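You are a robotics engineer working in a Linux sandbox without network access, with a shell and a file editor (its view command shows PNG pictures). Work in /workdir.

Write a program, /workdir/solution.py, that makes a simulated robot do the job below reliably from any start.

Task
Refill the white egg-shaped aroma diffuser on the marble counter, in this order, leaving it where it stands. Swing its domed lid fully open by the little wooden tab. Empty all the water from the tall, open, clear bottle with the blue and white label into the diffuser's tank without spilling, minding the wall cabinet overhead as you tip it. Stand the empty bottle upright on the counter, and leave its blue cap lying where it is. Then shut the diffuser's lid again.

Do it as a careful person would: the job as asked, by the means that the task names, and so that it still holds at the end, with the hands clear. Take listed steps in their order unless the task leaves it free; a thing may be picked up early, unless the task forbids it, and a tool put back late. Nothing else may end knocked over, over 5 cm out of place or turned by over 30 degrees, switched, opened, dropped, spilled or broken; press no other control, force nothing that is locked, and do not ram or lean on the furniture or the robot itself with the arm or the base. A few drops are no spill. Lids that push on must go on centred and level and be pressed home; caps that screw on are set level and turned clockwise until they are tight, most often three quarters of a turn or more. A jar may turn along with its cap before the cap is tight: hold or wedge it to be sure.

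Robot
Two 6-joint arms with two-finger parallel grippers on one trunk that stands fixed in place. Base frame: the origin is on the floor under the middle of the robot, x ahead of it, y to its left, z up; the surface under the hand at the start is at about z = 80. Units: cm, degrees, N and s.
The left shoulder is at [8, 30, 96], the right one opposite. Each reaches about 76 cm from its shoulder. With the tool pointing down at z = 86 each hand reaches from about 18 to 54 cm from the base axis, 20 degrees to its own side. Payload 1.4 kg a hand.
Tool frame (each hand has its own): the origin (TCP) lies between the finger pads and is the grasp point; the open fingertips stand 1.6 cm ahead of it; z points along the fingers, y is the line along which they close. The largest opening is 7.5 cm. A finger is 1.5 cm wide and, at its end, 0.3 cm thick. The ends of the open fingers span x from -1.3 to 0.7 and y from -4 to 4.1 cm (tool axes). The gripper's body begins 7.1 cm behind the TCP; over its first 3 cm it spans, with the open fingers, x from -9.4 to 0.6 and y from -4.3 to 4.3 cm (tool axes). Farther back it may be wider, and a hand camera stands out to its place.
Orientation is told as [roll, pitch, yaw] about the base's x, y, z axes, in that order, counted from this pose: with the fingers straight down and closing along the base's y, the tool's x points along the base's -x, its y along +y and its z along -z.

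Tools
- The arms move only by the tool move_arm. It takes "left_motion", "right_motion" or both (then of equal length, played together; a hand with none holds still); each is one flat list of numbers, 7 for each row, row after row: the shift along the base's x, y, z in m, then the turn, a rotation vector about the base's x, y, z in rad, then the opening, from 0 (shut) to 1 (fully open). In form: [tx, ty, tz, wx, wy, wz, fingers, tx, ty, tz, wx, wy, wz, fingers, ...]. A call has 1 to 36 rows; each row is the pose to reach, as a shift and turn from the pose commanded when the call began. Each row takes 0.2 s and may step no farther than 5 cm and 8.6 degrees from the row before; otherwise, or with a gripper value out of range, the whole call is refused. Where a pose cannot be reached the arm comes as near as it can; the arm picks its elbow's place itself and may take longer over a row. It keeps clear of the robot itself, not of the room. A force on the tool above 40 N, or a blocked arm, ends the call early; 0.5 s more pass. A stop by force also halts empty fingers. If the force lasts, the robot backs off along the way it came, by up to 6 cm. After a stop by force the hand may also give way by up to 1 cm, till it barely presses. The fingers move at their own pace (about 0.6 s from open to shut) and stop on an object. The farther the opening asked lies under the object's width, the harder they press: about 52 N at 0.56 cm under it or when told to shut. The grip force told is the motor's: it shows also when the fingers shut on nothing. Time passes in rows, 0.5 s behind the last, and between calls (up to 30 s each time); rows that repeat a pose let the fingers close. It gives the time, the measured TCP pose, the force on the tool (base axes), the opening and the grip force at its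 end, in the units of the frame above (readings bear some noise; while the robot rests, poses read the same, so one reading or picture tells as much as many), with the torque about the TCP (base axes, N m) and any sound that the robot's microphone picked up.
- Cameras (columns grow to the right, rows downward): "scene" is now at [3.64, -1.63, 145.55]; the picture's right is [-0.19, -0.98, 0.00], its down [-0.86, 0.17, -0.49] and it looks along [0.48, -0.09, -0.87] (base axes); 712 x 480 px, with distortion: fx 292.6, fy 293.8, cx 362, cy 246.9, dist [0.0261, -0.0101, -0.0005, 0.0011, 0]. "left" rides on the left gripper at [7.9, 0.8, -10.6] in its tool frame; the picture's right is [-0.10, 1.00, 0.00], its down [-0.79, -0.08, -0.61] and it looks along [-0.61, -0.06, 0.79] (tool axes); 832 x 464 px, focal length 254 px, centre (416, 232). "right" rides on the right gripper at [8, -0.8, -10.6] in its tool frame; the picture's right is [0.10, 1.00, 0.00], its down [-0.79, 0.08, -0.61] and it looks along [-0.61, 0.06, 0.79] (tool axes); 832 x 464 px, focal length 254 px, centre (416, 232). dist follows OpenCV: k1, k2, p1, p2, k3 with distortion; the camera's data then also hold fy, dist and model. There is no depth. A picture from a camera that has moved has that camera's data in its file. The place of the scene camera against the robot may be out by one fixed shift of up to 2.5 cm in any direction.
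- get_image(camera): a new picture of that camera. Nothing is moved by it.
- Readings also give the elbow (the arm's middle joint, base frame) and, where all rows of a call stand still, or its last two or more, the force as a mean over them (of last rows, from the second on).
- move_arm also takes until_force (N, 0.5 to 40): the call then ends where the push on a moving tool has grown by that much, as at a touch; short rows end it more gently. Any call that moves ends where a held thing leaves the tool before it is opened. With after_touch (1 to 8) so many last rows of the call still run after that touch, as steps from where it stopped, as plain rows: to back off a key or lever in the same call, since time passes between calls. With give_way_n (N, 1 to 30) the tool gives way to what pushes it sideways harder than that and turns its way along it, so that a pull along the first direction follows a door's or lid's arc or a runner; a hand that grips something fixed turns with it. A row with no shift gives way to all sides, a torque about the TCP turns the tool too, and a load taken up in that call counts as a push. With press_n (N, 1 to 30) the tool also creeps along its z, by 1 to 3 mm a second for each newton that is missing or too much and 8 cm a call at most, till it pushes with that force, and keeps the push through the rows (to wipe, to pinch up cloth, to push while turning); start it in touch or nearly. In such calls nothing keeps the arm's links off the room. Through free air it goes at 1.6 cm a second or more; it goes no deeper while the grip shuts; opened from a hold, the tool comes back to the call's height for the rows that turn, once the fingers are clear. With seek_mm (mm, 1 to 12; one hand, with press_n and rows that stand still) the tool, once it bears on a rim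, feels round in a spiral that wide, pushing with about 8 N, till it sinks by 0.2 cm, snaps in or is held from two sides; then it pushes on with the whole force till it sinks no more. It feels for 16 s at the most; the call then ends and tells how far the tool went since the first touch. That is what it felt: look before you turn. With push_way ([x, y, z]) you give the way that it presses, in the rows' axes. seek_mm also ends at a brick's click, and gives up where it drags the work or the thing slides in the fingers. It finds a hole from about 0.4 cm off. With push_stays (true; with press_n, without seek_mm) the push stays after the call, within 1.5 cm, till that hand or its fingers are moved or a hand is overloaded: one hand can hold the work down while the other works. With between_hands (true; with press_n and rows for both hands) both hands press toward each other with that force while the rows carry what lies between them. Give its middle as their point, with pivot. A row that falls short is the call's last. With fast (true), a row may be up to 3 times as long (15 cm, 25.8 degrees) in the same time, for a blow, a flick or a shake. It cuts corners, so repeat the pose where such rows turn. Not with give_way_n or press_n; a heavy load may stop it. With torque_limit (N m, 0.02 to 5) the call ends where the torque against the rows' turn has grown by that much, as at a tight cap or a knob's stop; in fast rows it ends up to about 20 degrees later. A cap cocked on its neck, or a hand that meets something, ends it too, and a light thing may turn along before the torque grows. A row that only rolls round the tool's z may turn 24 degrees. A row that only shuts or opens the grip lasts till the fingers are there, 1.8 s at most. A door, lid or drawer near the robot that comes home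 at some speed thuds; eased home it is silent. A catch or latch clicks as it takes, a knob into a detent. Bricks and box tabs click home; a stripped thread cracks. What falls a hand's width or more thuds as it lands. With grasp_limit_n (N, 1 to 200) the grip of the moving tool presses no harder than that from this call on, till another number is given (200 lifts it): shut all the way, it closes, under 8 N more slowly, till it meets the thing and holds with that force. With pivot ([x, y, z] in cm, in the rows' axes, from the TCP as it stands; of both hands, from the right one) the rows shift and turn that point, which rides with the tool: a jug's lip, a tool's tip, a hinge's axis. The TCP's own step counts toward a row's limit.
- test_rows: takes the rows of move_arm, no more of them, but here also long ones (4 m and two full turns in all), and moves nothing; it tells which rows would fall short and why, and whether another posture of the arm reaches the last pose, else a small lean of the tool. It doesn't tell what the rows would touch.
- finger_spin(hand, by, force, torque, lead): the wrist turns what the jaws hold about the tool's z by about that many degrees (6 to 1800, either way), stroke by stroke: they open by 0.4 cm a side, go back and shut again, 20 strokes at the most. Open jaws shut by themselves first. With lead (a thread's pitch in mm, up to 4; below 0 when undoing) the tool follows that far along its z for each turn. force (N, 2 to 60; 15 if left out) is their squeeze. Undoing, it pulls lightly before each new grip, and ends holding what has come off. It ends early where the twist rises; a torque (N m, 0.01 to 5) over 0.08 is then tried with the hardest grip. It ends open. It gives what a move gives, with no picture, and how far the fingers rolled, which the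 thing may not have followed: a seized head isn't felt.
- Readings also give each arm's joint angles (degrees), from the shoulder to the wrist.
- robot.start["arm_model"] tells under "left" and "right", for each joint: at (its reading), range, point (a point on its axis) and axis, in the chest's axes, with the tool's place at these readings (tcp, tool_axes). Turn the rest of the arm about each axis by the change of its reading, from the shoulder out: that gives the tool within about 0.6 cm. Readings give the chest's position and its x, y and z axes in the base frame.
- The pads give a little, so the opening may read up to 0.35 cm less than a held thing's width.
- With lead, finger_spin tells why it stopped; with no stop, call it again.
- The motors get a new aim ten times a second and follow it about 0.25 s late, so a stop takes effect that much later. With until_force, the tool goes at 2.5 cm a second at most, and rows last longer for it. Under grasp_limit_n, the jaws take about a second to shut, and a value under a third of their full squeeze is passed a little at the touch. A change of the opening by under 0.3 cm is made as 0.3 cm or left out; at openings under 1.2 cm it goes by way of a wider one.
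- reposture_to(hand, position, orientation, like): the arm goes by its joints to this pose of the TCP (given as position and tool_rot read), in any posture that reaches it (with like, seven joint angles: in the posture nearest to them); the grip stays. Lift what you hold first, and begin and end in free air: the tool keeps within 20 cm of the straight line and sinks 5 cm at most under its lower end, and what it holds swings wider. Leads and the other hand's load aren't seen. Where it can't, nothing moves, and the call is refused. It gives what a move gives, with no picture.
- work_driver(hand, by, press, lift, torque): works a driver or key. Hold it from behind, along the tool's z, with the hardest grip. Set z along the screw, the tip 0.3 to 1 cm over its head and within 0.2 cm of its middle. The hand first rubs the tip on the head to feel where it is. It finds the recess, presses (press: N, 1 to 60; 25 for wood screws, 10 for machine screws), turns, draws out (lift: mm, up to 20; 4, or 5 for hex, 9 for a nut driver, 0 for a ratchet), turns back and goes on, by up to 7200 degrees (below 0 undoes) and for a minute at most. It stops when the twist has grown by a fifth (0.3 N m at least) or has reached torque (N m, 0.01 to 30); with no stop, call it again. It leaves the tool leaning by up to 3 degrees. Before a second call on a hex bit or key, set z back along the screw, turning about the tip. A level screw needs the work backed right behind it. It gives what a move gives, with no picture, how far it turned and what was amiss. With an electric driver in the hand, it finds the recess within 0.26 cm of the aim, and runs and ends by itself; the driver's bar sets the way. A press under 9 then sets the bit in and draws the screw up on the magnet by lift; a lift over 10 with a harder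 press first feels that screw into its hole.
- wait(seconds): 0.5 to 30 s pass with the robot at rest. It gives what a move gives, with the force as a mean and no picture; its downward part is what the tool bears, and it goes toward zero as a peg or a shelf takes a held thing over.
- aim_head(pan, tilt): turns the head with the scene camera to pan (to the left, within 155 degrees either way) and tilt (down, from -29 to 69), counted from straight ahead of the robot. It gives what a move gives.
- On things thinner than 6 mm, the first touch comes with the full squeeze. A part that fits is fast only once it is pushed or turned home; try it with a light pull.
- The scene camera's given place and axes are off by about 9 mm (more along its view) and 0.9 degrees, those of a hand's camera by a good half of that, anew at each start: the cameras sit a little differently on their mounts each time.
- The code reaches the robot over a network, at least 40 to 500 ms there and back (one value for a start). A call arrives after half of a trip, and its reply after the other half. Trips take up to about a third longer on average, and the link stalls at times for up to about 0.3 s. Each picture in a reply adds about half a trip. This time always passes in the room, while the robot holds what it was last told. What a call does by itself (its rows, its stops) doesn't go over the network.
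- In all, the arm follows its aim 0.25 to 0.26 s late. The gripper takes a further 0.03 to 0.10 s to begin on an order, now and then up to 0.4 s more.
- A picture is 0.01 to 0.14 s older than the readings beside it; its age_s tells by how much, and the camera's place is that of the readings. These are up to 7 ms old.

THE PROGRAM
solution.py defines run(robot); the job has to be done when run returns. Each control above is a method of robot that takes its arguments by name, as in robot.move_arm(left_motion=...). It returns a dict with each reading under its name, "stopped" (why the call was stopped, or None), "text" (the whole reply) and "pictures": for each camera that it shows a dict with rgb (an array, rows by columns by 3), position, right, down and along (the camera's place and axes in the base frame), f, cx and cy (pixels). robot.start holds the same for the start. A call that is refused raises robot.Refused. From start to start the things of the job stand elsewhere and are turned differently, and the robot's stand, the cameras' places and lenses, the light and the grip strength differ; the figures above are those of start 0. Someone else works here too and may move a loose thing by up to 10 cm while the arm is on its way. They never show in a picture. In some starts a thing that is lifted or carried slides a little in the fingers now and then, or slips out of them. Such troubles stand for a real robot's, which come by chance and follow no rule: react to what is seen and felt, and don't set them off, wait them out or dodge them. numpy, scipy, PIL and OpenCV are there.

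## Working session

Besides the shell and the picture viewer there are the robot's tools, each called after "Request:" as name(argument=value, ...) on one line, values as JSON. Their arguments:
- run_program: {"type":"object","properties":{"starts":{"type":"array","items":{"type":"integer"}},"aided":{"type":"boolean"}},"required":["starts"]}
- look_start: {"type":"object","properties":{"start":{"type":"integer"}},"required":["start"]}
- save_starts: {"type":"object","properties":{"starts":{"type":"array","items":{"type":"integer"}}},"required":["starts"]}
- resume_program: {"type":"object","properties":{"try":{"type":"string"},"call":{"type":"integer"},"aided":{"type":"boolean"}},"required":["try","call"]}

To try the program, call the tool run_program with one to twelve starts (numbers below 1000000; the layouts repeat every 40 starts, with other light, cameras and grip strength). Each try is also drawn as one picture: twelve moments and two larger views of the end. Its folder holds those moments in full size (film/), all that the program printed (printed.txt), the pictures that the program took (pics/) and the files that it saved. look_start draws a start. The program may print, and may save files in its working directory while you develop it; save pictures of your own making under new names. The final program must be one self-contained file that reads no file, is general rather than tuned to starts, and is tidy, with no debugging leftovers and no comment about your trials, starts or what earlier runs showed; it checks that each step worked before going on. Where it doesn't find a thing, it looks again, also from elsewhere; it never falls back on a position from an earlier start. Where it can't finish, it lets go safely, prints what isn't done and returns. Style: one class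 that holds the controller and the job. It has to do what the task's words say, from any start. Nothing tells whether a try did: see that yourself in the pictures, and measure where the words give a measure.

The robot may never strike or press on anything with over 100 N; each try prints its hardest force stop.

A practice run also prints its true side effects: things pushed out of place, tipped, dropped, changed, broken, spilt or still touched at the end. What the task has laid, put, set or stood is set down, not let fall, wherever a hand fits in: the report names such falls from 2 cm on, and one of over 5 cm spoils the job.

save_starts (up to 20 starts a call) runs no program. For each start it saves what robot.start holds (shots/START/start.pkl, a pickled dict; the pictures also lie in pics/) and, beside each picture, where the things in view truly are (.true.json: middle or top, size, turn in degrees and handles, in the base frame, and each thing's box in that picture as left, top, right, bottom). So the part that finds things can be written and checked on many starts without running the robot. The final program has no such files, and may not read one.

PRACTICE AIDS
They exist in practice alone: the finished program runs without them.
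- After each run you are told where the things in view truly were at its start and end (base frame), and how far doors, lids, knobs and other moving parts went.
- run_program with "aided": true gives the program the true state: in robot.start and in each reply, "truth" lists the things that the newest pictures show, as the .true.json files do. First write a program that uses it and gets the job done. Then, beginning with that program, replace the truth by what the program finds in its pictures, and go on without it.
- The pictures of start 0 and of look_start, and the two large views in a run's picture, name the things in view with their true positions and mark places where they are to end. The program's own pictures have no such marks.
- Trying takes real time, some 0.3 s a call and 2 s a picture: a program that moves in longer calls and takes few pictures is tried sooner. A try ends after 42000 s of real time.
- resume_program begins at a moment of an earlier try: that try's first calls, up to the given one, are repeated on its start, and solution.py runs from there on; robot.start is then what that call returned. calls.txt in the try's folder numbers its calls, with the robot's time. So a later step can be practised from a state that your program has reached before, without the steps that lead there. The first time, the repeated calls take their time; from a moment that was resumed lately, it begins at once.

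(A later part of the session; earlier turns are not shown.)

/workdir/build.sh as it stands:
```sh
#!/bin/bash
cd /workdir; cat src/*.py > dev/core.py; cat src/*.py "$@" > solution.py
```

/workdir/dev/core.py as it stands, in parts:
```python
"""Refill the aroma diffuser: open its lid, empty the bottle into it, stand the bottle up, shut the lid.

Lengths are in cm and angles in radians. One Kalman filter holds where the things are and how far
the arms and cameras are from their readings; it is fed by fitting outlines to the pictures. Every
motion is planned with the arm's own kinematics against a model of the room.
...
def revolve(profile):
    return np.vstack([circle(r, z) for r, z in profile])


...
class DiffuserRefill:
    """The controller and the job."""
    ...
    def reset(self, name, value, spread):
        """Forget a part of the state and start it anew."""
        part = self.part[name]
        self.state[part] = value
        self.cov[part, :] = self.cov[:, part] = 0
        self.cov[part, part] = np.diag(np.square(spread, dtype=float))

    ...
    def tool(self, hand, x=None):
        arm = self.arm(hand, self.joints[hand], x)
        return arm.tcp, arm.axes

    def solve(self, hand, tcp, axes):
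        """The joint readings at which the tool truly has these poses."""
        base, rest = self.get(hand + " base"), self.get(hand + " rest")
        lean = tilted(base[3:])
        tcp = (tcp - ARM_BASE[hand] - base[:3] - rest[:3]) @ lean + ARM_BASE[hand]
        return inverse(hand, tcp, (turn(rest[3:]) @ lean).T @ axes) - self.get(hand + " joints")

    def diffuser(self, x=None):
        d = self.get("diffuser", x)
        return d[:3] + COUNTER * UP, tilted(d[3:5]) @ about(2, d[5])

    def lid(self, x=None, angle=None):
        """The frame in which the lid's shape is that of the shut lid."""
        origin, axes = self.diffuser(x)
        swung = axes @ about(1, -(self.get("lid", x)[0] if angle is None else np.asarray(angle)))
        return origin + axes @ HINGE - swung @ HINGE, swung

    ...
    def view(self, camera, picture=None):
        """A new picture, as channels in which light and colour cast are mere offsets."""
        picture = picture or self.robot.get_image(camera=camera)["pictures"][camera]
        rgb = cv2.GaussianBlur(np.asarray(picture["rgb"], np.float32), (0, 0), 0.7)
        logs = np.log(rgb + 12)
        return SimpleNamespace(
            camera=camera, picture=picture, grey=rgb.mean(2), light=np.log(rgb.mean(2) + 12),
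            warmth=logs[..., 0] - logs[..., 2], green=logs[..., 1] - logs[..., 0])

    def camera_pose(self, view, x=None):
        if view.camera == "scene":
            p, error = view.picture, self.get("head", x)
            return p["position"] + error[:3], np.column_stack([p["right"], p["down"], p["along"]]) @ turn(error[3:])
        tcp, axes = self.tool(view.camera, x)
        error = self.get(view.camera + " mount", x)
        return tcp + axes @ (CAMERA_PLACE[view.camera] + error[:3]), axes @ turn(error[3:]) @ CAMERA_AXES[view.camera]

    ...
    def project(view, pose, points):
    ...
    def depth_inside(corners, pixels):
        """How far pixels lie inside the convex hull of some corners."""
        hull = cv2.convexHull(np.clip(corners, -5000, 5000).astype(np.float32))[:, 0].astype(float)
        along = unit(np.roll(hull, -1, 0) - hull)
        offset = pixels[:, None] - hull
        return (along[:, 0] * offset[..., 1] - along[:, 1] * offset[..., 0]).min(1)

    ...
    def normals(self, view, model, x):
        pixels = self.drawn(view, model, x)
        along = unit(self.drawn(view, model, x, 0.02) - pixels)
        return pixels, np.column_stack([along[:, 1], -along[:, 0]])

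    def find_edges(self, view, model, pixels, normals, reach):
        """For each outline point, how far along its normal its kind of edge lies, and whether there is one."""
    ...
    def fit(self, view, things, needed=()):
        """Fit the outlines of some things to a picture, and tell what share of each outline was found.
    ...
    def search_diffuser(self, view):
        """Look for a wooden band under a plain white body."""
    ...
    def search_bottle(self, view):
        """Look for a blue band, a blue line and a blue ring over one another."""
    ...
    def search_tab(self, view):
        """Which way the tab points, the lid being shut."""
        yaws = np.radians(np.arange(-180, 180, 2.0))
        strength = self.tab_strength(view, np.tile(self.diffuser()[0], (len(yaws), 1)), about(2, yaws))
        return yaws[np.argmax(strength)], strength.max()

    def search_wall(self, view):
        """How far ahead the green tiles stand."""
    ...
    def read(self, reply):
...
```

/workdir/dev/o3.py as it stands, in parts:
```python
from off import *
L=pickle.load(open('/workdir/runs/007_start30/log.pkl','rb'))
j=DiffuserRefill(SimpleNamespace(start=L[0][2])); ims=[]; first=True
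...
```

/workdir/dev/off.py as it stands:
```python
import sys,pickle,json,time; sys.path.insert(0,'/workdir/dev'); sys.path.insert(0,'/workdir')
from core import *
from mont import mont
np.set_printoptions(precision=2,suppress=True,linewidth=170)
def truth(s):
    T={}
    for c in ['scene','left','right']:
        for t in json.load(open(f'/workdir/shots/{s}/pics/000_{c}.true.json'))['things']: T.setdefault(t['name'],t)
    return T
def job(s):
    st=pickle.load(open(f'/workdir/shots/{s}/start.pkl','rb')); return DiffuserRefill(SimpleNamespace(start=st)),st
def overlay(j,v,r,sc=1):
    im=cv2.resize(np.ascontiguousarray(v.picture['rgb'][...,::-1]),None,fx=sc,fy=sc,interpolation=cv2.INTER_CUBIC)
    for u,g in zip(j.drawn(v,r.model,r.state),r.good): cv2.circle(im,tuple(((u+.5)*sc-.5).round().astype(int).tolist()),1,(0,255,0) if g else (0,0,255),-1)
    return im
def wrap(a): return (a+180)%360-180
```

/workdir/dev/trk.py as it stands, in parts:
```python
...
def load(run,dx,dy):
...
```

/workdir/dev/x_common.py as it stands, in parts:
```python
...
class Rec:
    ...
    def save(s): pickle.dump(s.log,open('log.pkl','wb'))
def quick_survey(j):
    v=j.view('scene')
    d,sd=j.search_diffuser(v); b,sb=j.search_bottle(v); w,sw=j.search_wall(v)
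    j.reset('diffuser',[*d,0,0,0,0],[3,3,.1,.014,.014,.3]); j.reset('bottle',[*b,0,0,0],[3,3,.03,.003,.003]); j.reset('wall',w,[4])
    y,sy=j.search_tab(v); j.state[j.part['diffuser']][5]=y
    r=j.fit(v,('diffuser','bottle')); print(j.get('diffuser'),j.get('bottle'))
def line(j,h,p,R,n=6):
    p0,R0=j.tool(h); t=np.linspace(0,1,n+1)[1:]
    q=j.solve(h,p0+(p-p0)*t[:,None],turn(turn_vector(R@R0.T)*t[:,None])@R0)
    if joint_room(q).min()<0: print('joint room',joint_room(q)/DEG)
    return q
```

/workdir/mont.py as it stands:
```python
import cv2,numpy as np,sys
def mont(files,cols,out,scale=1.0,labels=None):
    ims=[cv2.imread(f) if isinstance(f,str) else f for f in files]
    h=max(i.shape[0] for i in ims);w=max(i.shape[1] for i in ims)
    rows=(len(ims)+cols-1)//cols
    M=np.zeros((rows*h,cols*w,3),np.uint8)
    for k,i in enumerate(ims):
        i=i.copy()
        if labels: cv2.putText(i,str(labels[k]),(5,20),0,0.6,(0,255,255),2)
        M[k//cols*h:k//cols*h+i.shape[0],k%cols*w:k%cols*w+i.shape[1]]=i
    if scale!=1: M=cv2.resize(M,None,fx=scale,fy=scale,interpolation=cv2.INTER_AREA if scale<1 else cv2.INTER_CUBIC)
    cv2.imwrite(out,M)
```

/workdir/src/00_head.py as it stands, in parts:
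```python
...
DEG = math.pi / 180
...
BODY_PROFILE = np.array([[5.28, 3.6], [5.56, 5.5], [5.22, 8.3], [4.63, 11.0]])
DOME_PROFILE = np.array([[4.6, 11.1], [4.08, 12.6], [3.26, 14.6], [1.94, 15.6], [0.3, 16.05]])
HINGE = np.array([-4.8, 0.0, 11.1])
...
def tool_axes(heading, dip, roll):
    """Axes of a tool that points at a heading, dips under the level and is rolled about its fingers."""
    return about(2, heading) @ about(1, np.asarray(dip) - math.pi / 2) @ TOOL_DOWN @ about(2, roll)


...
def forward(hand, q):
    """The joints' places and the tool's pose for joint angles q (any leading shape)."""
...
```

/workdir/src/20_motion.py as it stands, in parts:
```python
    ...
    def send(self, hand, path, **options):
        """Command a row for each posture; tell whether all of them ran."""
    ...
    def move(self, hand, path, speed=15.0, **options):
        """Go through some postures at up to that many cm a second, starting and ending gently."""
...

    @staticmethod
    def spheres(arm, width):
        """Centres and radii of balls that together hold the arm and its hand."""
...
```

View /workdir/v/a.png

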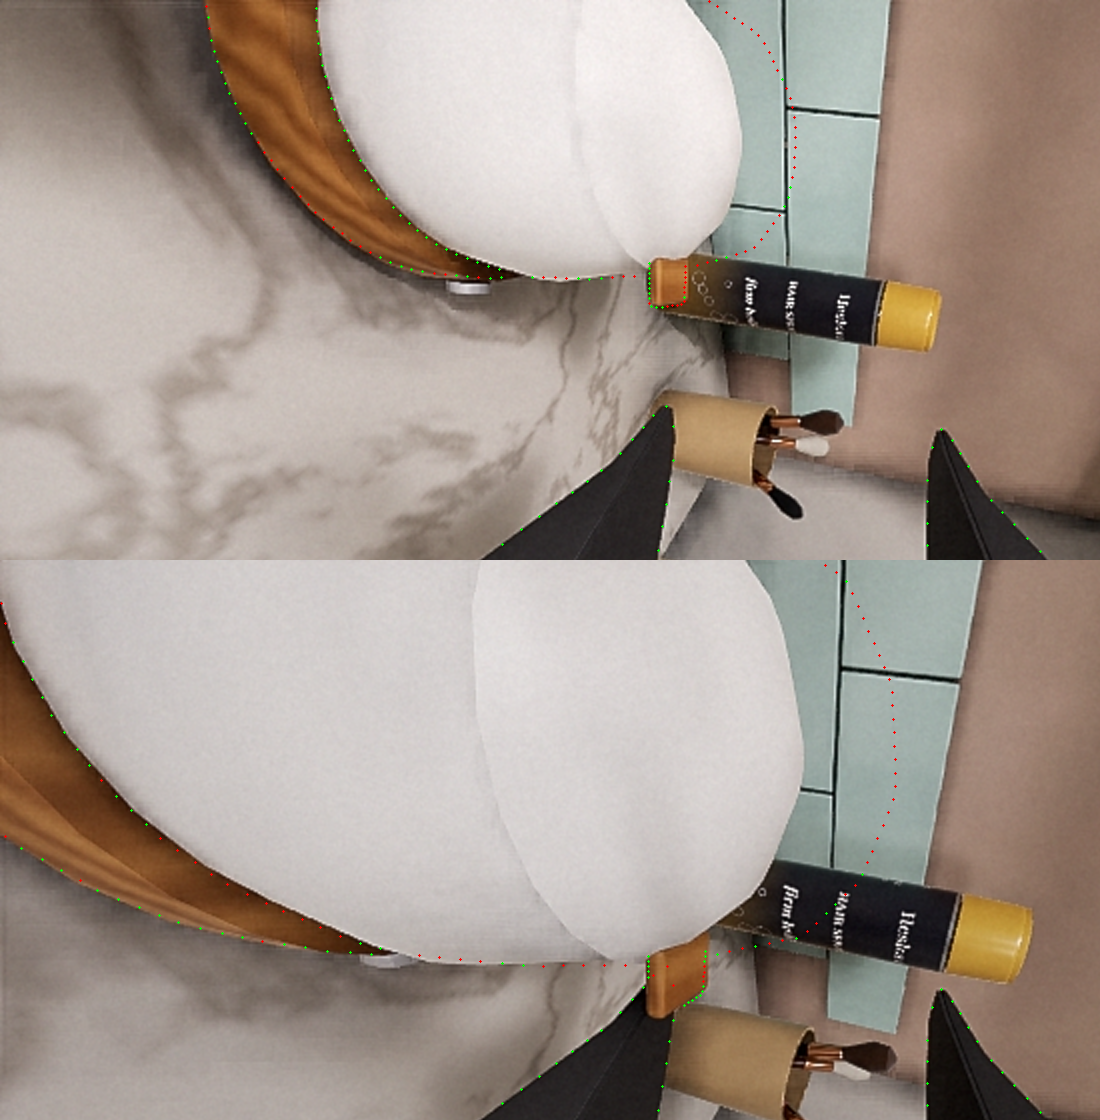

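```bash
cd /workdir && cat > dev/o4.py <<'E'
from off import *
import core
from scipy.optimize import least_squares
def prof(p):
    return np.array([[p[0],11.05],[p[1],12.0],[p[2],12.9],[p[3],13.6],[0.3,p[4]]])
p=np.array([4.63,4.25,3.3,1.9,13.95])
L=pickle.load(open('/workdir/runs/007_start30/log.pkl','rb'))
def replay():
    j=DiffuserRefill(SimpleNamespace(start=L[0][2])); out=[]; first=True
    for n,kw,rep in L[1:]:
        if 'clock' in rep: j.read(rep)
        if n=='get_image':
            c=kw['camera']; v=j.view(c,rep['pictures'][c])
            if first:
                d,sd=j.search_diffuser(v); b,sb=j.search_bottle(v); w,sw=j.search_wall(v)
                j.reset('diffuser',[*d,0,0,0,0],[3,3,.1,.014,.014,.3]); j.reset('bottle',[*b,0,0,0],[3,3,.03,.003,.003]); j.reset('wall',w,[4])
                y,sy=j.search_tab(v); j.state[j.part['diffuser']][5]=y; first=False
            r=j.fit(v,('diffuser','bottle'))
            if c=='right': out.append((v,r,dict(j.joints),overlay(j,v,r,2)[:560,:1100]))
            if len(out)==4: return j,out
for it in range(2):
    core.DOME_PROFILE=prof(p); j,out=replay(); data=[]
    for v,r,jo,_ in out:
        j.joints=jo; px,n=j.normals(v,r.model,r.state); sh,f=j.find_edges(v,r.model,px,n,10); m=(r.model.name=='dome')&f
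        data.append((v,j.camera_pose(v,r.state),j.lid(r.state),(px+n*sh[:,None])[m]))
    def res(p):
        return np.concatenate([j.depth_inside(j.project(v,C,revolve(prof(p))@F[1].T+F[0]),e) for v,C,F,e in data])
    s=least_squares(res,p,loss='cauchy',diff_step=1e-2); p=s.x; print(p,np.median(np.abs(s.fun)),[o[1].share['dome'] for o in out])
mont([o[3] for o in out[::3]],1,'/workdir/v/a.png')
E
python3 dev/o4.py
```

```text
[ 4.56  3.91  3.27  1.79 14.14] 0.9414651168103468 [np.float64(0.6785714285714286), np.float64(0.30303030303030304), np.float64(0.4857142857142857), np.float64(0.5)]
[ 4.6   3.59  3.23  1.76 14.12] 0.7793734506627734 [np.float64(0.8928571428571429), np.float64(0.7352941176470589), np.float64(0.6470588235294118), np.float64(0.6176470588235294)]
```

View /workdir/v/a.png

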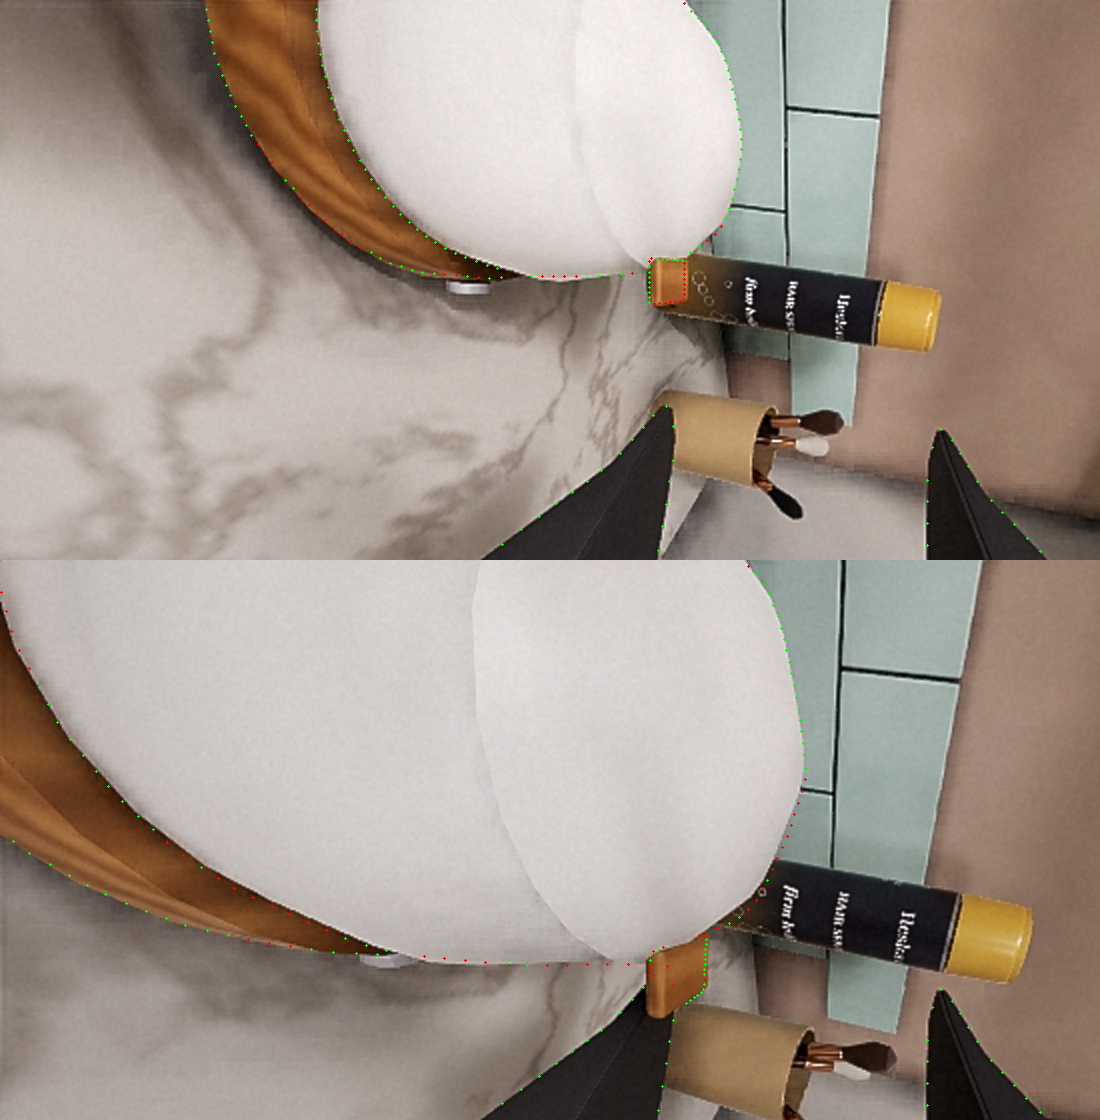

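```bash
cd /workdir && python3 - <<'E'
s=open('/workdir/src/00_head.py').read()
s=s.replace("[[4.6, 11.1], [4.08, 12.6], [3.26, 14.6], [1.94, 15.6], [0.3, 16.05]]","[[4.62, 11.05], [4.05, 12.0], [3.22, 12.9], [1.8, 13.65], [0.3, 14.1]]")
open('/workdir/src/00_head.py','w').write(s)
s=open('/workdir/src/20_motion.py').read()
s=s.replace('''    @staticmethod
    def spheres''','''    def settle(self, hand, goal, tolerance=0.13):
        """Make up for the joints' friction and give till the readings show a posture."""
        for _ in range(3):
            miss = np.linalg.norm(forward(hand, goal).tcp - forward(hand, self.joints[hand]).tcp)
            if miss < tolerance and np.abs(goal - self.joints[hand]).max() < 1.5 * DEG:
                return
            step = np.clip(0.8 * (goal - self.joints[hand]), -2 * DEG, 2 * DEG)
            self.send(hand, self.command[hand] + np.outer([0.5, 1], step))

    @staticmethod
    def spheres''')
open('/workdir/src/20_motion.py','w').write(s)
E
cat > dev/x2.py <<'E'
def run(robot):
    rb=Rec(robot); j=DiffuserRefill(rb); h='right'
    def tell(tag):
        rb.get_image(camera=h); D=rb.T['aroma diffuser']
        print(tag,'lid',rb.T['aroma diffuser lid']['now'],D['centre'],D['tilt'],'F',j.force[h],'w',j.width[h],'lag',forward(h,j.command[h]).tcp-forward(h,j.joints[h]).tcp); return D['tilt']
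    try:
        j.move(h,line(j,h,np.array([30,-30,103.]),tool_axes(0,60*DEG,0)))
        quick_survey(j)
        o,A=j.diffuser(); head=math.atan2(A[1,0],A[0,0])+math.pi/2
        Rl=A.T@tool_axes(head,3*DEG,90*DEG)
        tip=np.array([0.59,0,1.6])
        def pose(ang,loc):
            lo,L=j.lid(angle=ang*DEG); return lo+L@(np.array(loc)-Rl@tip),L@Rl
        def arc(a,b,loc): return np.array([j.solve(h,*pose(t,loc)) for t in np.linspace(a,b,8)[1:]])
        j.opening[h]=2.0
        j.move(h,line(j,h,*pose(0,[6.5,-8,17.])))
        j.fit(j.view(h),('diffuser','bottle'),('diffuser',))
        for loc in ([6.5,-4,11.8],[5.3,-2,11.7],[4.95,1,11.7]):
            q=line(j,h,*pose(0,loc)); j.move(h,q,speed=6); j.settle(h,q[-1])
            r=j.fit(j.view(h),('diffuser','bottle'),('diffuser',))
            lo,L=j.lid(); p,Rt=j.tool(h); print('tip',(p+Rt@tip-lo)@L,r.share['diffuser'])
        a=0
        for b in (8,16,24,32,45,60,75,90,100):
            j.move(h,arc(a,b,[4.95,1,12.3]),speed=4); a=b
            if tell('push %d'%b)>6: break
        j.move(h,arc(a,a-14,[4.95,1,12.3]),speed=4); tell('back')
        a=rb.T['aroma diffuser lid']['now']
        q=line(j,h,*pose(a,[5.2,1,11.5])); j.move(h,q,speed=4); j.settle(h,q[-1])
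        j.opening[h]=0; j.send(h,np.array([j.command[h]]*3)); tell('pinch')
        for b in [x for x in (30,45,60,75,90,105) if x>a]+[90,70,50,30,10,0]:
            j.move(h,arc(a,b,[5.2,1,11.5]),speed=4); a=b
            if tell('pinch %d'%b)>12: break
        j.opening[h]=3; j.send(h,np.array([j.command[h]]*3)); tell('open')
    finally: rb.save()
E
./build.sh dev/x_common.py dev/x2.py
```

```text
(no output)
```

Request:
run_program(starts=[30,70,110], aided=true)

```text
start 30: the program ran to its end; ended at 125 s after 73 calls; force stops 0; side effects: aroma diffuser lid is still touched; picture: runs/008_start30/film.png
truly, at the start (base frame, cm): aroma diffuser lid middle [53.9, -19.9, 92.0], turned to -0.0 degrees (shut 0.0, open 105.0); distilled water bottle middle [39.2, -8.2, 89.4], turned 82.0 degrees; aroma diffuser middle [53.9, -19.8, 85.5], turned -20.0 degrees; distilled water bottle cap middle [33.0, -20.0, 80.8], turned 90.0 degrees; aroma diffuser key middle [51.7, -25.8, 82.0], slid to -0.0 (shut 0.0, open 0.3); body lotion bottle middle [50.0, -46.5, 88.7], turned -100.0 degrees; hair dryer middle [58.5, 41.5, 83.4], turned -99.0 degrees; straightener arm middle [45.2, 6.5, 85.1], turned to 9.0 degrees (shut 0.0, open 9.0); pegs drawer middle [47.0, -31.5, 63.9], slid to 0.0 (shut 0.0, open 39.0); heat mat middle [47.0, 6.5, 80.2], turned -90.0 degrees; hair straightener middle [47.3, 6.5, 82.1], turned -90.0 degrees; face cloths drawer middle [47.0, 18.5, 63.9], slid to 0.0 (shut 0.0, open 39.0); make-up brush middle [66.0, -42.7, 88.4], turned 85.0 degrees; make-up brush middle [64.8, -46.7, 87.4], turned -169.0 degrees; straightener key middle [58.0, 6.5, 84.1], slid to -0.0 (shut 0.0, open 0.3); hair dryer cord middle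 [68.2, 37.1, 82.2]
truly, at the end (base frame, cm): aroma diffuser lid middle [55.4, -20.1, 92.0], turned to -0.0 degrees (shut 0.0, open 105.0); distilled water bottle middle [39.2, -8.2, 89.4], turned 82.0 degrees; aroma diffuser middle [55.4, -20.0, 85.5], turned -14.0 degrees; hair spray can middle [70.0, -33.5, 89.8], turned -95.0 degrees; hair spray can cap middle [70.0, -33.5, 100.0], turned -95.0 degrees; hair dryer middle [58.5, 41.5, 83.4], turned -99.0 degrees; make-up brush middle [66.0, -42.7, 88.4], turned 85.0 degrees; body lotion bottle middle [50.0, -46.5, 88.7], turned -100.0 degrees; body lotion bottle pump middle [49.2, -46.4, 99.7], slid to -0.0 (shut 0.0, open 1.4); distilled water bottle cap middle [33.0, -20.0, 80.8], turned 90.0 degrees; straightener arm middle [45.2, 6.5, 85.1], turned to 9.0 degrees (shut 0.0, open 9.0); make-up brush middle [64.8, -46.7, 87.4], turned -169.0 degrees; heat mat middle [47.0, 6.5, 80.2], turned -90.0 degrees; hair straightener middle [47.3, 6.5, 82.1], turned -90.0 degrees; brush pot middle [66.0, -45.5, 84.8], turned 90.0 degrees; make-up brush middle [67.4, -46.1, 87.4], turned -35.0 degrees
truly, parts that move: aroma diffuser lid turns from 0 (shut) to 105 (open) degrees: -0 at the start, -0 to -0 on the way, -0 at the end; aroma diffuser key slides from 0 (shut) to 3 (open) mm: -0 at the start, -0 to -0 on the way, -0 at the end; straightener arm turns from 0 (shut) to 9 (open) degrees: 9 at the start, 9 to 9 on the way, 9 at the end; pegs drawer slides from 0 (shut) to 390 (open) mm: 0 at the start, 0 to 0 on the way, 0 at the end; face cloths drawer slides from 0 (shut) to 390 (open) mm: 0 at the start, 0 to 0 on the way, 0 at the end; straightener key slides from 0 (shut) to 3 (open) mm: -0 at the start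, -0 to -0 on the way, -0 at the end; body lotion bottle pump slides from 0 (shut) to 14 (open) mm: -0 at the start, -0 to -0 on the way, -0 at the end
0.58  -0.     0.    -0.    -1.87] [40.06 -8.82 -0.   -0.    0.  ]
joint room [  1.75  -1.88  -5.04  -7.74 -10.03 -11.92]
tip [ 6.39 -3.79 17.04] 0.7065217391304348
joint room [-3.32 -4.26 -5.08 -5.77 -6.33 -6.78]
tip [ 5.43 -1.46 15.82] 0.7558139534883721
joint room [-2.6  -2.63 -2.59 -2.48 -2.32 -2.1 ]
tip [ 4.82  1.42 13.16] 0.47619047619047616
push 8 lid -0.0 [54.7, -19.9, 85.5] 0 F [ 2.  -0.4 -3.3] w 2.0 lag [-0.28  0.09  0.31]
push 16 lid -0.0 [54.7, -19.9, 85.5] 0 F [-0.6  0.4 -4.5] w 2.0 lag [0.07 0.2  1.04]
push 24 lid -0.0 [54.7, -19.9, 85.5] 0 F [-1.1 -1.6 -5. ] w 2.0 lag [-0.05  0.2   0.92]
push 32 lid -0.0 [54.7, -19.9, 85.5] 0 F [-0.3 -0.9  0.8] w 2.0 lag [-0.02  0.24  1.  ]
push 45 lid -0.0 [54.7, -19.9, 85.5] 0 F [-0.6 -0.1 -0.9] w 2.0 lag [-0.07  0.29  1.01]
push 60 lid -0.0 [54.7, -19.9, 85.5] 0 F [-2.4 -2.  -0.1] w 2.0 lag [0.01 0.26 0.35]
push 75 lid -0.0 [54.7, -19.9, 85.5] 0 F [-4.7 -5.2  0.3] w 2.0 lag [-0.    0.35  0.21]
push 90 lid -0.0 [54.7, -19.9, 85.5] 0 F [-3.1 -3.1 -0.3] w 2.0 lag [-0.13  0.3   0.11]
push 100 lid -0.0 [54.7, -19.9, 85.5] 0 F [-3.  -3.2  0.8] w 2.0 lag [-0.02  0.34  0.13]
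back lid -0.0 [54.7, -19.9, 85.5] 0 F [ 3.1  3.7 -1.8] w 2.0 lag [-0.16 -0.15  0.87]
joint room [31.36 26.94 21.02 13.92  5.82 -2.82]
pinch lid -0.0 [54.7, -20.4, 85.7] 3 F [ 6.1  2.4 21.7] w 0.0 lag [-2.04 -1.33 -4.21]
pinch 30 lid -0.0 [54.8, -20.2, 85.5] 0 F [ 2.5  0.9 -4.5] w 0.0 lag [-0.06  0.24  0.81]
pinch 45 lid -0.0 [54.8, -20.2, 85.5] 0 F [-0.5 -0.4 -1.6] w 0.0 lag [-0.06  0.19  1.01]
pinch 60 lid -0.0 [54.8, -20.2, 85.5] 0 F [-1.8 -1.8 -1. ] w 0.0 lag [-0.06  0.25  0.59]
pinch 75 lid -0.0 [54.8, -20.2, 85.5] 0 F [-3.7 -2.9  0.3] w 0.0 lag [-0.03  0.32  0.24]
pinch 90 lid -0.0 [54.8, -20.2, 85.5] 0 F [-4.3 -3.2 -0.8] w 0.0 lag [-0.08  0.29  0.16]
pinch 105 lid -0.0 [54.8, -20.2, 85.5] 0 F [-3.6 -2.1  1. ] w 0.0 lag [0.08 0.42 0.24]
pinch 90 lid -0.0 [54.8, -20.2, 85.5] 0 F [-0.1  1.3 -1.4] w 0.0 lag [-0.24 -0.08  0.83]
pinch 70 lid -0.0 [54.8, -20.2, 85.5] 0 F [ 4.1  2.6 -1.3] w 0.0 lag [-0.2  -0.14  0.74]
pinch 50 lid -0.0 [54.8, -20.2, 85.5] 0 F [2.  1.9 0.5] w 0.0 lag [-0.15 -0.1   0.63]
pinch 30 lid -0.0 [54.8, -20.2, 85.5] 0 F [1.1 1.7 0.6] w 0.0 lag [-0.24 -0.09 -0.08]
pinch 10 lid -0.0 [54.8, -20.2, 85.5] 0 F [-1.5  0.2  3.8] w 0.0 lag [-0.25 -0.03  0.08]
pinch 0 lid -0.0 [54.8, -20.2, 85.5] 0 F [-1.6  0.5  5.9] w 0.0 lag [-0.25 -0.11 -0.68]
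open lid -0.0 [55.4, -20.0, 85.5] 0 F [ 1.2  1.7 11.6] w 2.96 lag [-0.78 -0.17 -2.21]

start 70: the program ran to its end; ended at 124 s after 73 calls; force stops 0; side effects: aroma diffuser lid is still touched; picture: runs/008_start70/film.png
truly, at the start (base frame, cm): aroma diffuser lid middle [53.9, -19.9, 92.0], turned to -0.0 degrees (shut 0.0, open 105.0); distilled water bottle middle [39.2, -8.2, 89.4], turned 82.0 degrees; aroma diffuser middle [53.9, -19.8, 85.5], turned -20.0 degrees; distilled water bottle cap middle [33.0, -20.0, 80.8], turned 90.0 degrees; aroma diffuser key middle [51.7, -25.8, 82.0], slid to -0.0 (shut 0.0, open 0.3); body lotion bottle middle [50.0, -46.5, 88.7], turned -100.0 degrees; hair dryer middle [58.5, 41.5, 83.4], turned -99.0 degrees; straightener arm middle [45.2, 6.5, 85.1], turned to 9.0 degrees (shut 0.0, open 9.0); pegs drawer middle [47.0, -31.5, 63.9], slid to 0.0 (shut 0.0, open 39.0); heat mat middle [47.0, 6.5, 80.2], turned -90.0 degrees; hair straightener middle [47.3, 6.5, 82.1], turned -90.0 degrees; face cloths drawer middle [47.0, 18.5, 63.9], slid to 0.0 (shut 0.0, open 39.0); make-up brush middle [66.0, -42.7, 88.4], turned 85.0 degrees; make-up brush middle [64.8, -46.7, 87.4], turned -169.0 degrees; hair dryer cord middle [68.2, 37.1, 82.2]; straightener key middle [58.0, 6.5, 84.1], slid to -0.0 (shut 0.0, open 0.3)
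truly, at the end (base frame, cm): aroma diffuser lid middle [54.5, -20.2, 92.0], turned to -0.0 degrees (shut 0.0, open 105.0); distilled water bottle middle [39.2, -8.2, 89.4], turned 82.0 degrees; aroma diffuser middle [54.5, -20.1, 85.5], turned -14.0 degrees; hair spray can middle [70.0, -33.5, 89.8], turned -95.0 degrees; hair spray can cap middle [70.0, -33.5, 100.0], turned -95.0 degrees; hair dryer middle [58.5, 41.5, 83.4], turned -99.0 degrees; body lotion bottle pump middle [49.2, -46.4, 99.7], slid to -0.0 (shut 0.0, open 1.4); body lotion bottle middle [50.0, -46.5, 88.7], turned -100.0 degrees; make-up brush middle [66.0, -42.7, 88.4], turned 85.0 degrees; distilled water bottle cap middle [33.0, -20.0, 80.8], turned 90.0 degrees; straightener arm middle [45.2, 6.5, 85.1], turned to 9.0 degrees (shut 0.0, open 9.0); make-up brush middle [64.8, -46.7, 87.4], turned -169.0 degrees; heat mat middle [47.0, 6.5, 80.2], turned -90.0 degrees; hair straightener middle [47.3, 6.5, 82.1], turned -90.0 degrees; brush pot middle [66.0, -45.5, 84.8], turned 90.0 degrees; make-up brush middle [67.4, -46.1, 87.4], turned -35.0 degrees
truly, parts that move: aroma diffuser lid turns from 0 (shut) to 105 (open) degrees: -0 at the start, -0 to -0 on the way, -0 at the end; aroma diffuser key slides from 0 (shut) to 3 (open) mm: -0 at the start, -0 to -0 on the way, -0 at the end; straightener arm turns from 0 (shut) to 9 (open) degrees: 9 at the start, 9 to 9 on the way, 9 at the end; pegs drawer slides from 0 (shut) to 390 (open) mm: 0 at the start, 0 to 0 on the way, 0 at the end; face cloths drawer slides from 0 (shut) to 390 (open) mm: 0 at the start, 0 to 0 on the way, 0 at the end; straightener key slides from 0 (shut) to 3 (open) mm: -0 at the start, -0 to -0 on the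 way, -0 at the end; body lotion bottle pump slides from 0 (shut) to 14 (open) mm: -0 at the start, -0 to -0 on the way, -0 at the end
  -1.9 ] [38.43 -9.94 -0.    0.    0.  ]
joint room [39.91 32.1  19.07  6.89 -1.68 -2.29]
joint room [ -0.58  -3.82  -6.73  -9.01 -10.75 -12.04]
tip [ 6.99 -4.59 17.27] 0.7564102564102564
joint room [-3.63 -4.53 -5.24 -5.78 -6.15 -6.36]
tip [ 5.47 -1.54 15.73] 0.7368421052631579
joint room [-2.66 -2.75 -2.77 -2.71 -2.6  -2.42]
tip [ 4.9   1.06 13.01] 0.7
push 8 lid -0.0 [54.4, -20.0, 85.5] 0 F [ 1.3 -0.5 -4.9] w 1.96 lag [0.09 0.27 0.22]
push 16 lid -0.0 [54.4, -20.0, 85.5] 0 F [-0.4 -1.9 -2.8] w 1.96 lag [0.22 0.22 0.56]
push 24 lid -0.0 [54.4, -20.0, 85.5] 0 F [-0.5 -1.3 -6.1] w 1.96 lag [0.26 0.18 0.61]
push 32 lid -0.0 [54.4, -20.0, 85.5] 0 F [ 0.4 -0.7 -2.6] w 1.96 lag [0.21 0.21 0.48]
push 45 lid -0.0 [54.4, -20.0, 85.5] 0 F [ 0.5 -0.6 -3.3] w 1.96 lag [0.17 0.2  0.59]
push 60 lid -0.0 [54.4, -20.0, 85.5] 0 F [-2.7 -2.3  0.8] w 1.96 lag [ 0.15  0.32 -0.24]
push 75 lid -0.0 [54.4, -20.0, 85.5] 0 F [-3.1 -2.2  0.4] w 1.96 lag [ 0.15  0.34 -0.31]
push 90 lid -0.0 [54.4, -20.0, 85.5] 0 F [-3.5 -2.1  0.6] w 1.96 lag [ 0.22  0.34 -0.1 ]
push 100 lid -0.0 [54.4, -20.0, 85.5] 0 F [-4.  -3.4  0.6] w 1.96 lag [ 0.11  0.34 -0.18]
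back lid -0.0 [54.4, -20.0, 85.5] 0 F [ 3.5  2.5 -1.6] w 1.96 lag [ 0.09 -0.15  0.35]
joint room [29.32 28.52 22.46 15.08  6.58 -2.5 ]
pinch lid -0.0 [54.5, -20.2, 85.6] 1 F [ 1.5  3.1 15. ] w 0.0 lag [-1.05 -1.07 -3.88]
pinch 30 lid -0.0 [54.5, -20.1, 85.5] 0 F [ 0.2 -1.2 -3.2] w 0.0 lag [0.2  0.25 0.52]
pinch 45 lid -0.0 [54.5, -20.1, 85.5] 0 F [-0.1 -0.7 -3.1] w 0.0 lag [0.16 0.32 0.62]
pinch 60 lid -0.0 [54.5, -20.1, 85.5] 0 F [-2.2 -2.1 -0.4] w 0.0 lag [0.21 0.23 0.01]
pinch 75 lid -0.0 [54.5, -20.1, 85.5] 0 F [-3.6 -3.5  0.8] w 0.0 lag [ 0.16  0.35 -0.24]
pinch 90 lid -0.0 [54.5, -20.1, 85.5] 0 F [ 0.2 -1.1  1.6] w 0.0 lag [ 0.17  0.27 -0.33]
pinch 105 lid -0.0 [54.5, -20.1, 85.5] 0 F [-4.1 -2.9  0.7] w 0.0 lag [ 0.17  0.36 -0.29]
pinch 90 lid -0.0 [54.5, -20.1, 85.5] 0 F [ 2.6  2.7 -1.2] w 0.0 lag [-0.02 -0.16  0.32]
pinch 70 lid -0.0 [54.5, -20.1, 85.5] 0 F [ 3.5  2.4 -1.4] w 0.0 lag [-0.02 -0.15  0.14]
pinch 50 lid -0.0 [54.5, -20.1, 85.5] 0 F [2.8 3.1 0.7] w 0.0 lag [ 0.01 -0.13  0.15]
pinch 30 lid -0.0 [54.5, -20.1, 85.5] 0 F [0.9 1.  2.3] w 0.0 lag [ 0.06 -0.1  -0.57]
pinch 10 lid -0.0 [54.5, -20.1, 85.5] 0 F [0.6 1.  1.5] w 0.0 lag [-0.09 -0.06 -0.51]
pinch 0 lid -0.0 [54.5, -20.1, 85.5] 0 F [-1.2  0.5  2. ] w 0.0 lag [ 0.01 -0.05 -0.57]
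open lid -0.0 [54.5, -20.1, 85.5] 0 F [-0.9  0.3  0.7] w 2.97 lag [-0.11 -0.01 -2.09]

start 110: the program ran to its end; ended at 129 s after 73 calls; force stops 0; side effects: aroma diffuser lid is still touched; picture: runs/008_start110/film.png
truly, at the start (base frame, cm): aroma diffuser lid middle [53.9, -19.9, 92.0], turned to -0.0 degrees (shut 0.0, open 105.0); distilled water bottle middle [39.2, -8.2, 89.4], turned 82.0 degrees; aroma diffuser middle [53.9, -19.8, 85.5], turned -20.0 degrees; distilled water bottle cap middle [33.0, -20.0, 80.8], turned 90.0 degrees; aroma diffuser key middle [51.7, -25.8, 82.0], slid to -0.0 (shut 0.0, open 0.3); body lotion bottle middle [50.0, -46.5, 88.7], turned -100.0 degrees; hair dryer middle [58.5, 41.5, 83.4], turned -99.0 degrees; straightener arm middle [45.2, 6.5, 85.1], turned to 9.0 degrees (shut 0.0, open 9.0); pegs drawer middle [47.0, -31.5, 63.9], slid to 0.0 (shut 0.0, open 39.0); heat mat middle [47.0, 6.5, 80.2], turned -90.0 degrees; hair straightener middle [47.3, 6.5, 82.1], turned -90.0 degrees; face cloths drawer middle [47.0, 18.5, 63.9], slid to 0.0 (shut 0.0, open 39.0); make-up brush middle [66.0, -42.7, 88.4], turned 85.0 degrees; make-up brush middle [64.8, -46.7, 87.4], turned -169.0 degrees; straightener key middle [58.0, 6.5, 84.1], slid to -0.0 (shut 0.0, open 0.3); hair dryer cord middle [68.2, 37.1, 82.2]
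truly, at the end (base frame, cm): aroma diffuser lid middle [55.7, -20.6, 92.0], turned to -0.0 degrees (shut 0.0, open 105.0); distilled water bottle middle [39.3, -8.3, 89.4], turned 86.0 degrees; aroma diffuser middle [55.8, -20.5, 85.5], turned -14.0 degrees; hair spray can middle [70.0, -33.5, 89.8], turned -95.0 degrees; hair spray can cap middle [70.0, -33.5, 100.0], turned -95.0 degrees; hair dryer middle [58.5, 41.5, 83.4], turned -99.0 degrees; body lotion bottle middle [50.0, -46.5, 88.7], turned -100.0 degrees; body lotion bottle pump middle [49.2, -46.4, 99.7], slid to -0.0 (shut 0.0, open 1.4); make-up brush middle [66.0, -42.7, 88.4], turned 85.0 degrees; distilled water bottle cap middle [33.0, -20.0, 80.8], turned 90.0 degrees; straightener arm middle [45.2, 6.5, 85.1], turned to 9.0 degrees (shut 0.0, open 9.0); make-up brush middle [64.8, -46.7, 87.4], turned -169.0 degrees; heat mat middle [47.0, 6.5, 80.2], turned -90.0 degrees; hair straightener middle [47.3, 6.5, 82.1], turned -90.0 degrees; brush pot middle [66.0, -45.5, 84.8], turned 90.0 degrees; make-up brush middle [67.4, -46.1, 87.4], turned -35.0 degrees
truly, parts that move: aroma diffuser lid turns from 0 (shut) to 105 (open) degrees: -0 at the start, -0 to -0 on the way, -0 at the end; aroma diffuser key slides from 0 (shut) to 3 (open) mm: -0 at the start, -0 to -0 on the way, -0 at the end; straightener arm turns from 0 (shut) to 9 (open) degrees: 9 at the start, 9 to 9 on the way, 9 at the end; pegs drawer slides from 0 (shut) to 390 (open) mm: 0 at the start, 0 to 0 on the way, 0 at the end; face cloths drawer slides from 0 (shut) to 390 (open) mm: 0 at the start, 0 to 0 on the way, 0 at the end; straightener key slides from 0 (shut) to 3 (open) mm: -0 at the start, -0 to -0 on the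 way, -0 at the end; body lotion bottle pump slides from 0 (shut) to 14 (open) mm: -0 at the start, -0 to -0 on the way, -0 at the end
[ 55.35 -18.61   0.     0.    -0.    -1.92] [40.63 -6.97 -0.    0.    0.  ]
joint room [  3.07  -0.86  -4.45  -7.7  -10.59 -13.15]
tip [ 5.88 -3.99 15.14] 0.660377358490566
joint room [-3.57 -4.7  -5.74 -6.69 -7.55 -8.34]
tip [ 5.29 -1.7  15.19] 0.8333333333333334
joint room [-2.51 -2.69 -2.82 -2.89 -2.9  -2.86]
tip [ 4.81  1.36 12.97] 0.24242424242424243
push 8 lid -0.0 [54.8, -20.0, 85.5] 0 F [ 1.5 -0.5 -4.7] w 1.96 lag [-0.17 -0.03  0.39]
push 16 lid -0.0 [54.8, -20.0, 85.5] 0 F [-0.1 -1.4 -3.3] w 1.96 lag [-0.03  0.06  0.75]
push 24 lid -0.0 [54.8, -20.0, 85.5] 0 F [ 0.6 -0.7 -4. ] w 1.96 lag [-0.04  0.06  0.61]
push 32 lid -0.0 [54.8, -20.0, 85.5] 0 F [ 0.   0.1 -3.8] w 1.96 lag [0.11 0.03 0.63]
push 45 lid -0.0 [54.8, -20.0, 85.5] 0 F [-2.9 -1.  -2. ] w 1.96 lag [-0.13  0.05  0.76]
push 60 lid -0.0 [54.8, -20.0, 85.5] 0 F [-3.3 -2.  -0.1] w 1.96 lag [-0.06  0.13  0.12]
push 75 lid -0.0 [54.8, -20.0, 85.5] 0 F [-4.  -3.2  1.2] w 1.96 lag [ 0.02  0.15 -0.  ]
push 90 lid -0.0 [54.8, -20.0, 85.5] 0 F [-3.1 -3.   0.6] w 1.96 lag [-0.06  0.15 -0.04]
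push 100 lid -0.0 [54.8, -20.0, 85.5] 0 F [-4.4 -3.9  1.3] w 1.96 lag [-0.04  0.28 -0.03]
back lid -0.0 [54.8, -20.0, 85.5] 0 F [ 2.8  2.8 -1.6] w 1.96 lag [-0.15 -0.25  0.49]
joint room [26.97 26.45 20.43 13.28  5.13 -3.59]
pinch lid -0.0 [54.8, -20.2, 85.6] 1 F [ 1.9  2.5 12.4] w 0.0 lag [-0.1   0.06 -0.13]
pinch 30 lid 0.0 [54.8, -20.4, 85.5] 0 F [-0.1 -1.8 -3.2] w 0.0 lag [1.14 1.35 3.18]
pinch 45 lid 0.0 [54.8, -20.4, 85.5] 0 F [ 0.3 -1.4 -2. ] w 0.0 lag [1.08 1.43 3.21]
pinch 60 lid 0.0 [54.8, -20.4, 85.5] 0 F [-2.3 -2.3  0.6] w 0.0 lag [1.1  1.32 2.66]
pinch 75 lid 0.0 [54.8, -20.4, 85.5] 0 F [-3.4 -2.7  0.9] w 0.0 lag [1.03 1.56 2.55]
pinch 90 lid 0.0 [54.8, -20.4, 85.5] 0 F [-3.2 -3.   0.4] w 0.0 lag [1.07 1.5  2.51]
pinch 105 lid 0.0 [54.8, -20.4, 85.5] 0 F [-3.  -2.   4.7] w 0.0 lag [0.93 1.42 1.38]
pinch 90 lid 0.0 [54.8, -20.4, 85.5] 0 F [ 3.4  3.1 -0.9] w 0.0 lag [0.87 0.96 2.58]
pinch 70 lid 0.0 [54.8, -20.4, 85.5] 0 F [ 4.4  4.2 -1.3] w 0.0 lag [0.94 1.07 3.01]
pinch 50 lid 0.0 [54.8, -20.4, 85.5] 0 F [2.8 2.  0.1] w 0.0 lag [0.91 1.11 3.04]
pinch 30 lid 0.0 [54.8, -20.4, 85.5] 0 F [0.6 0.6 1.6] w 0.0 lag [0.77 1.05 2.19]
pinch 10 lid -0.0 [54.8, -20.4, 85.5] 0 F [-0.8  2.1  4.7] w 0.0 lag [0.68 0.91 1.24]
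pinch 0 lid -0.0 [55.1, -20.5, 85.5] 0 F [-0.4  1.6 17.8] w 0.0 lag [ 0.13  0.86 -0.35]
open lid -0.0 [55.8, -20.5, 85.5] 0 F [ 2.6  2.  20.7] w 2.9 lag [-0.48  0.8  -1.78]
```

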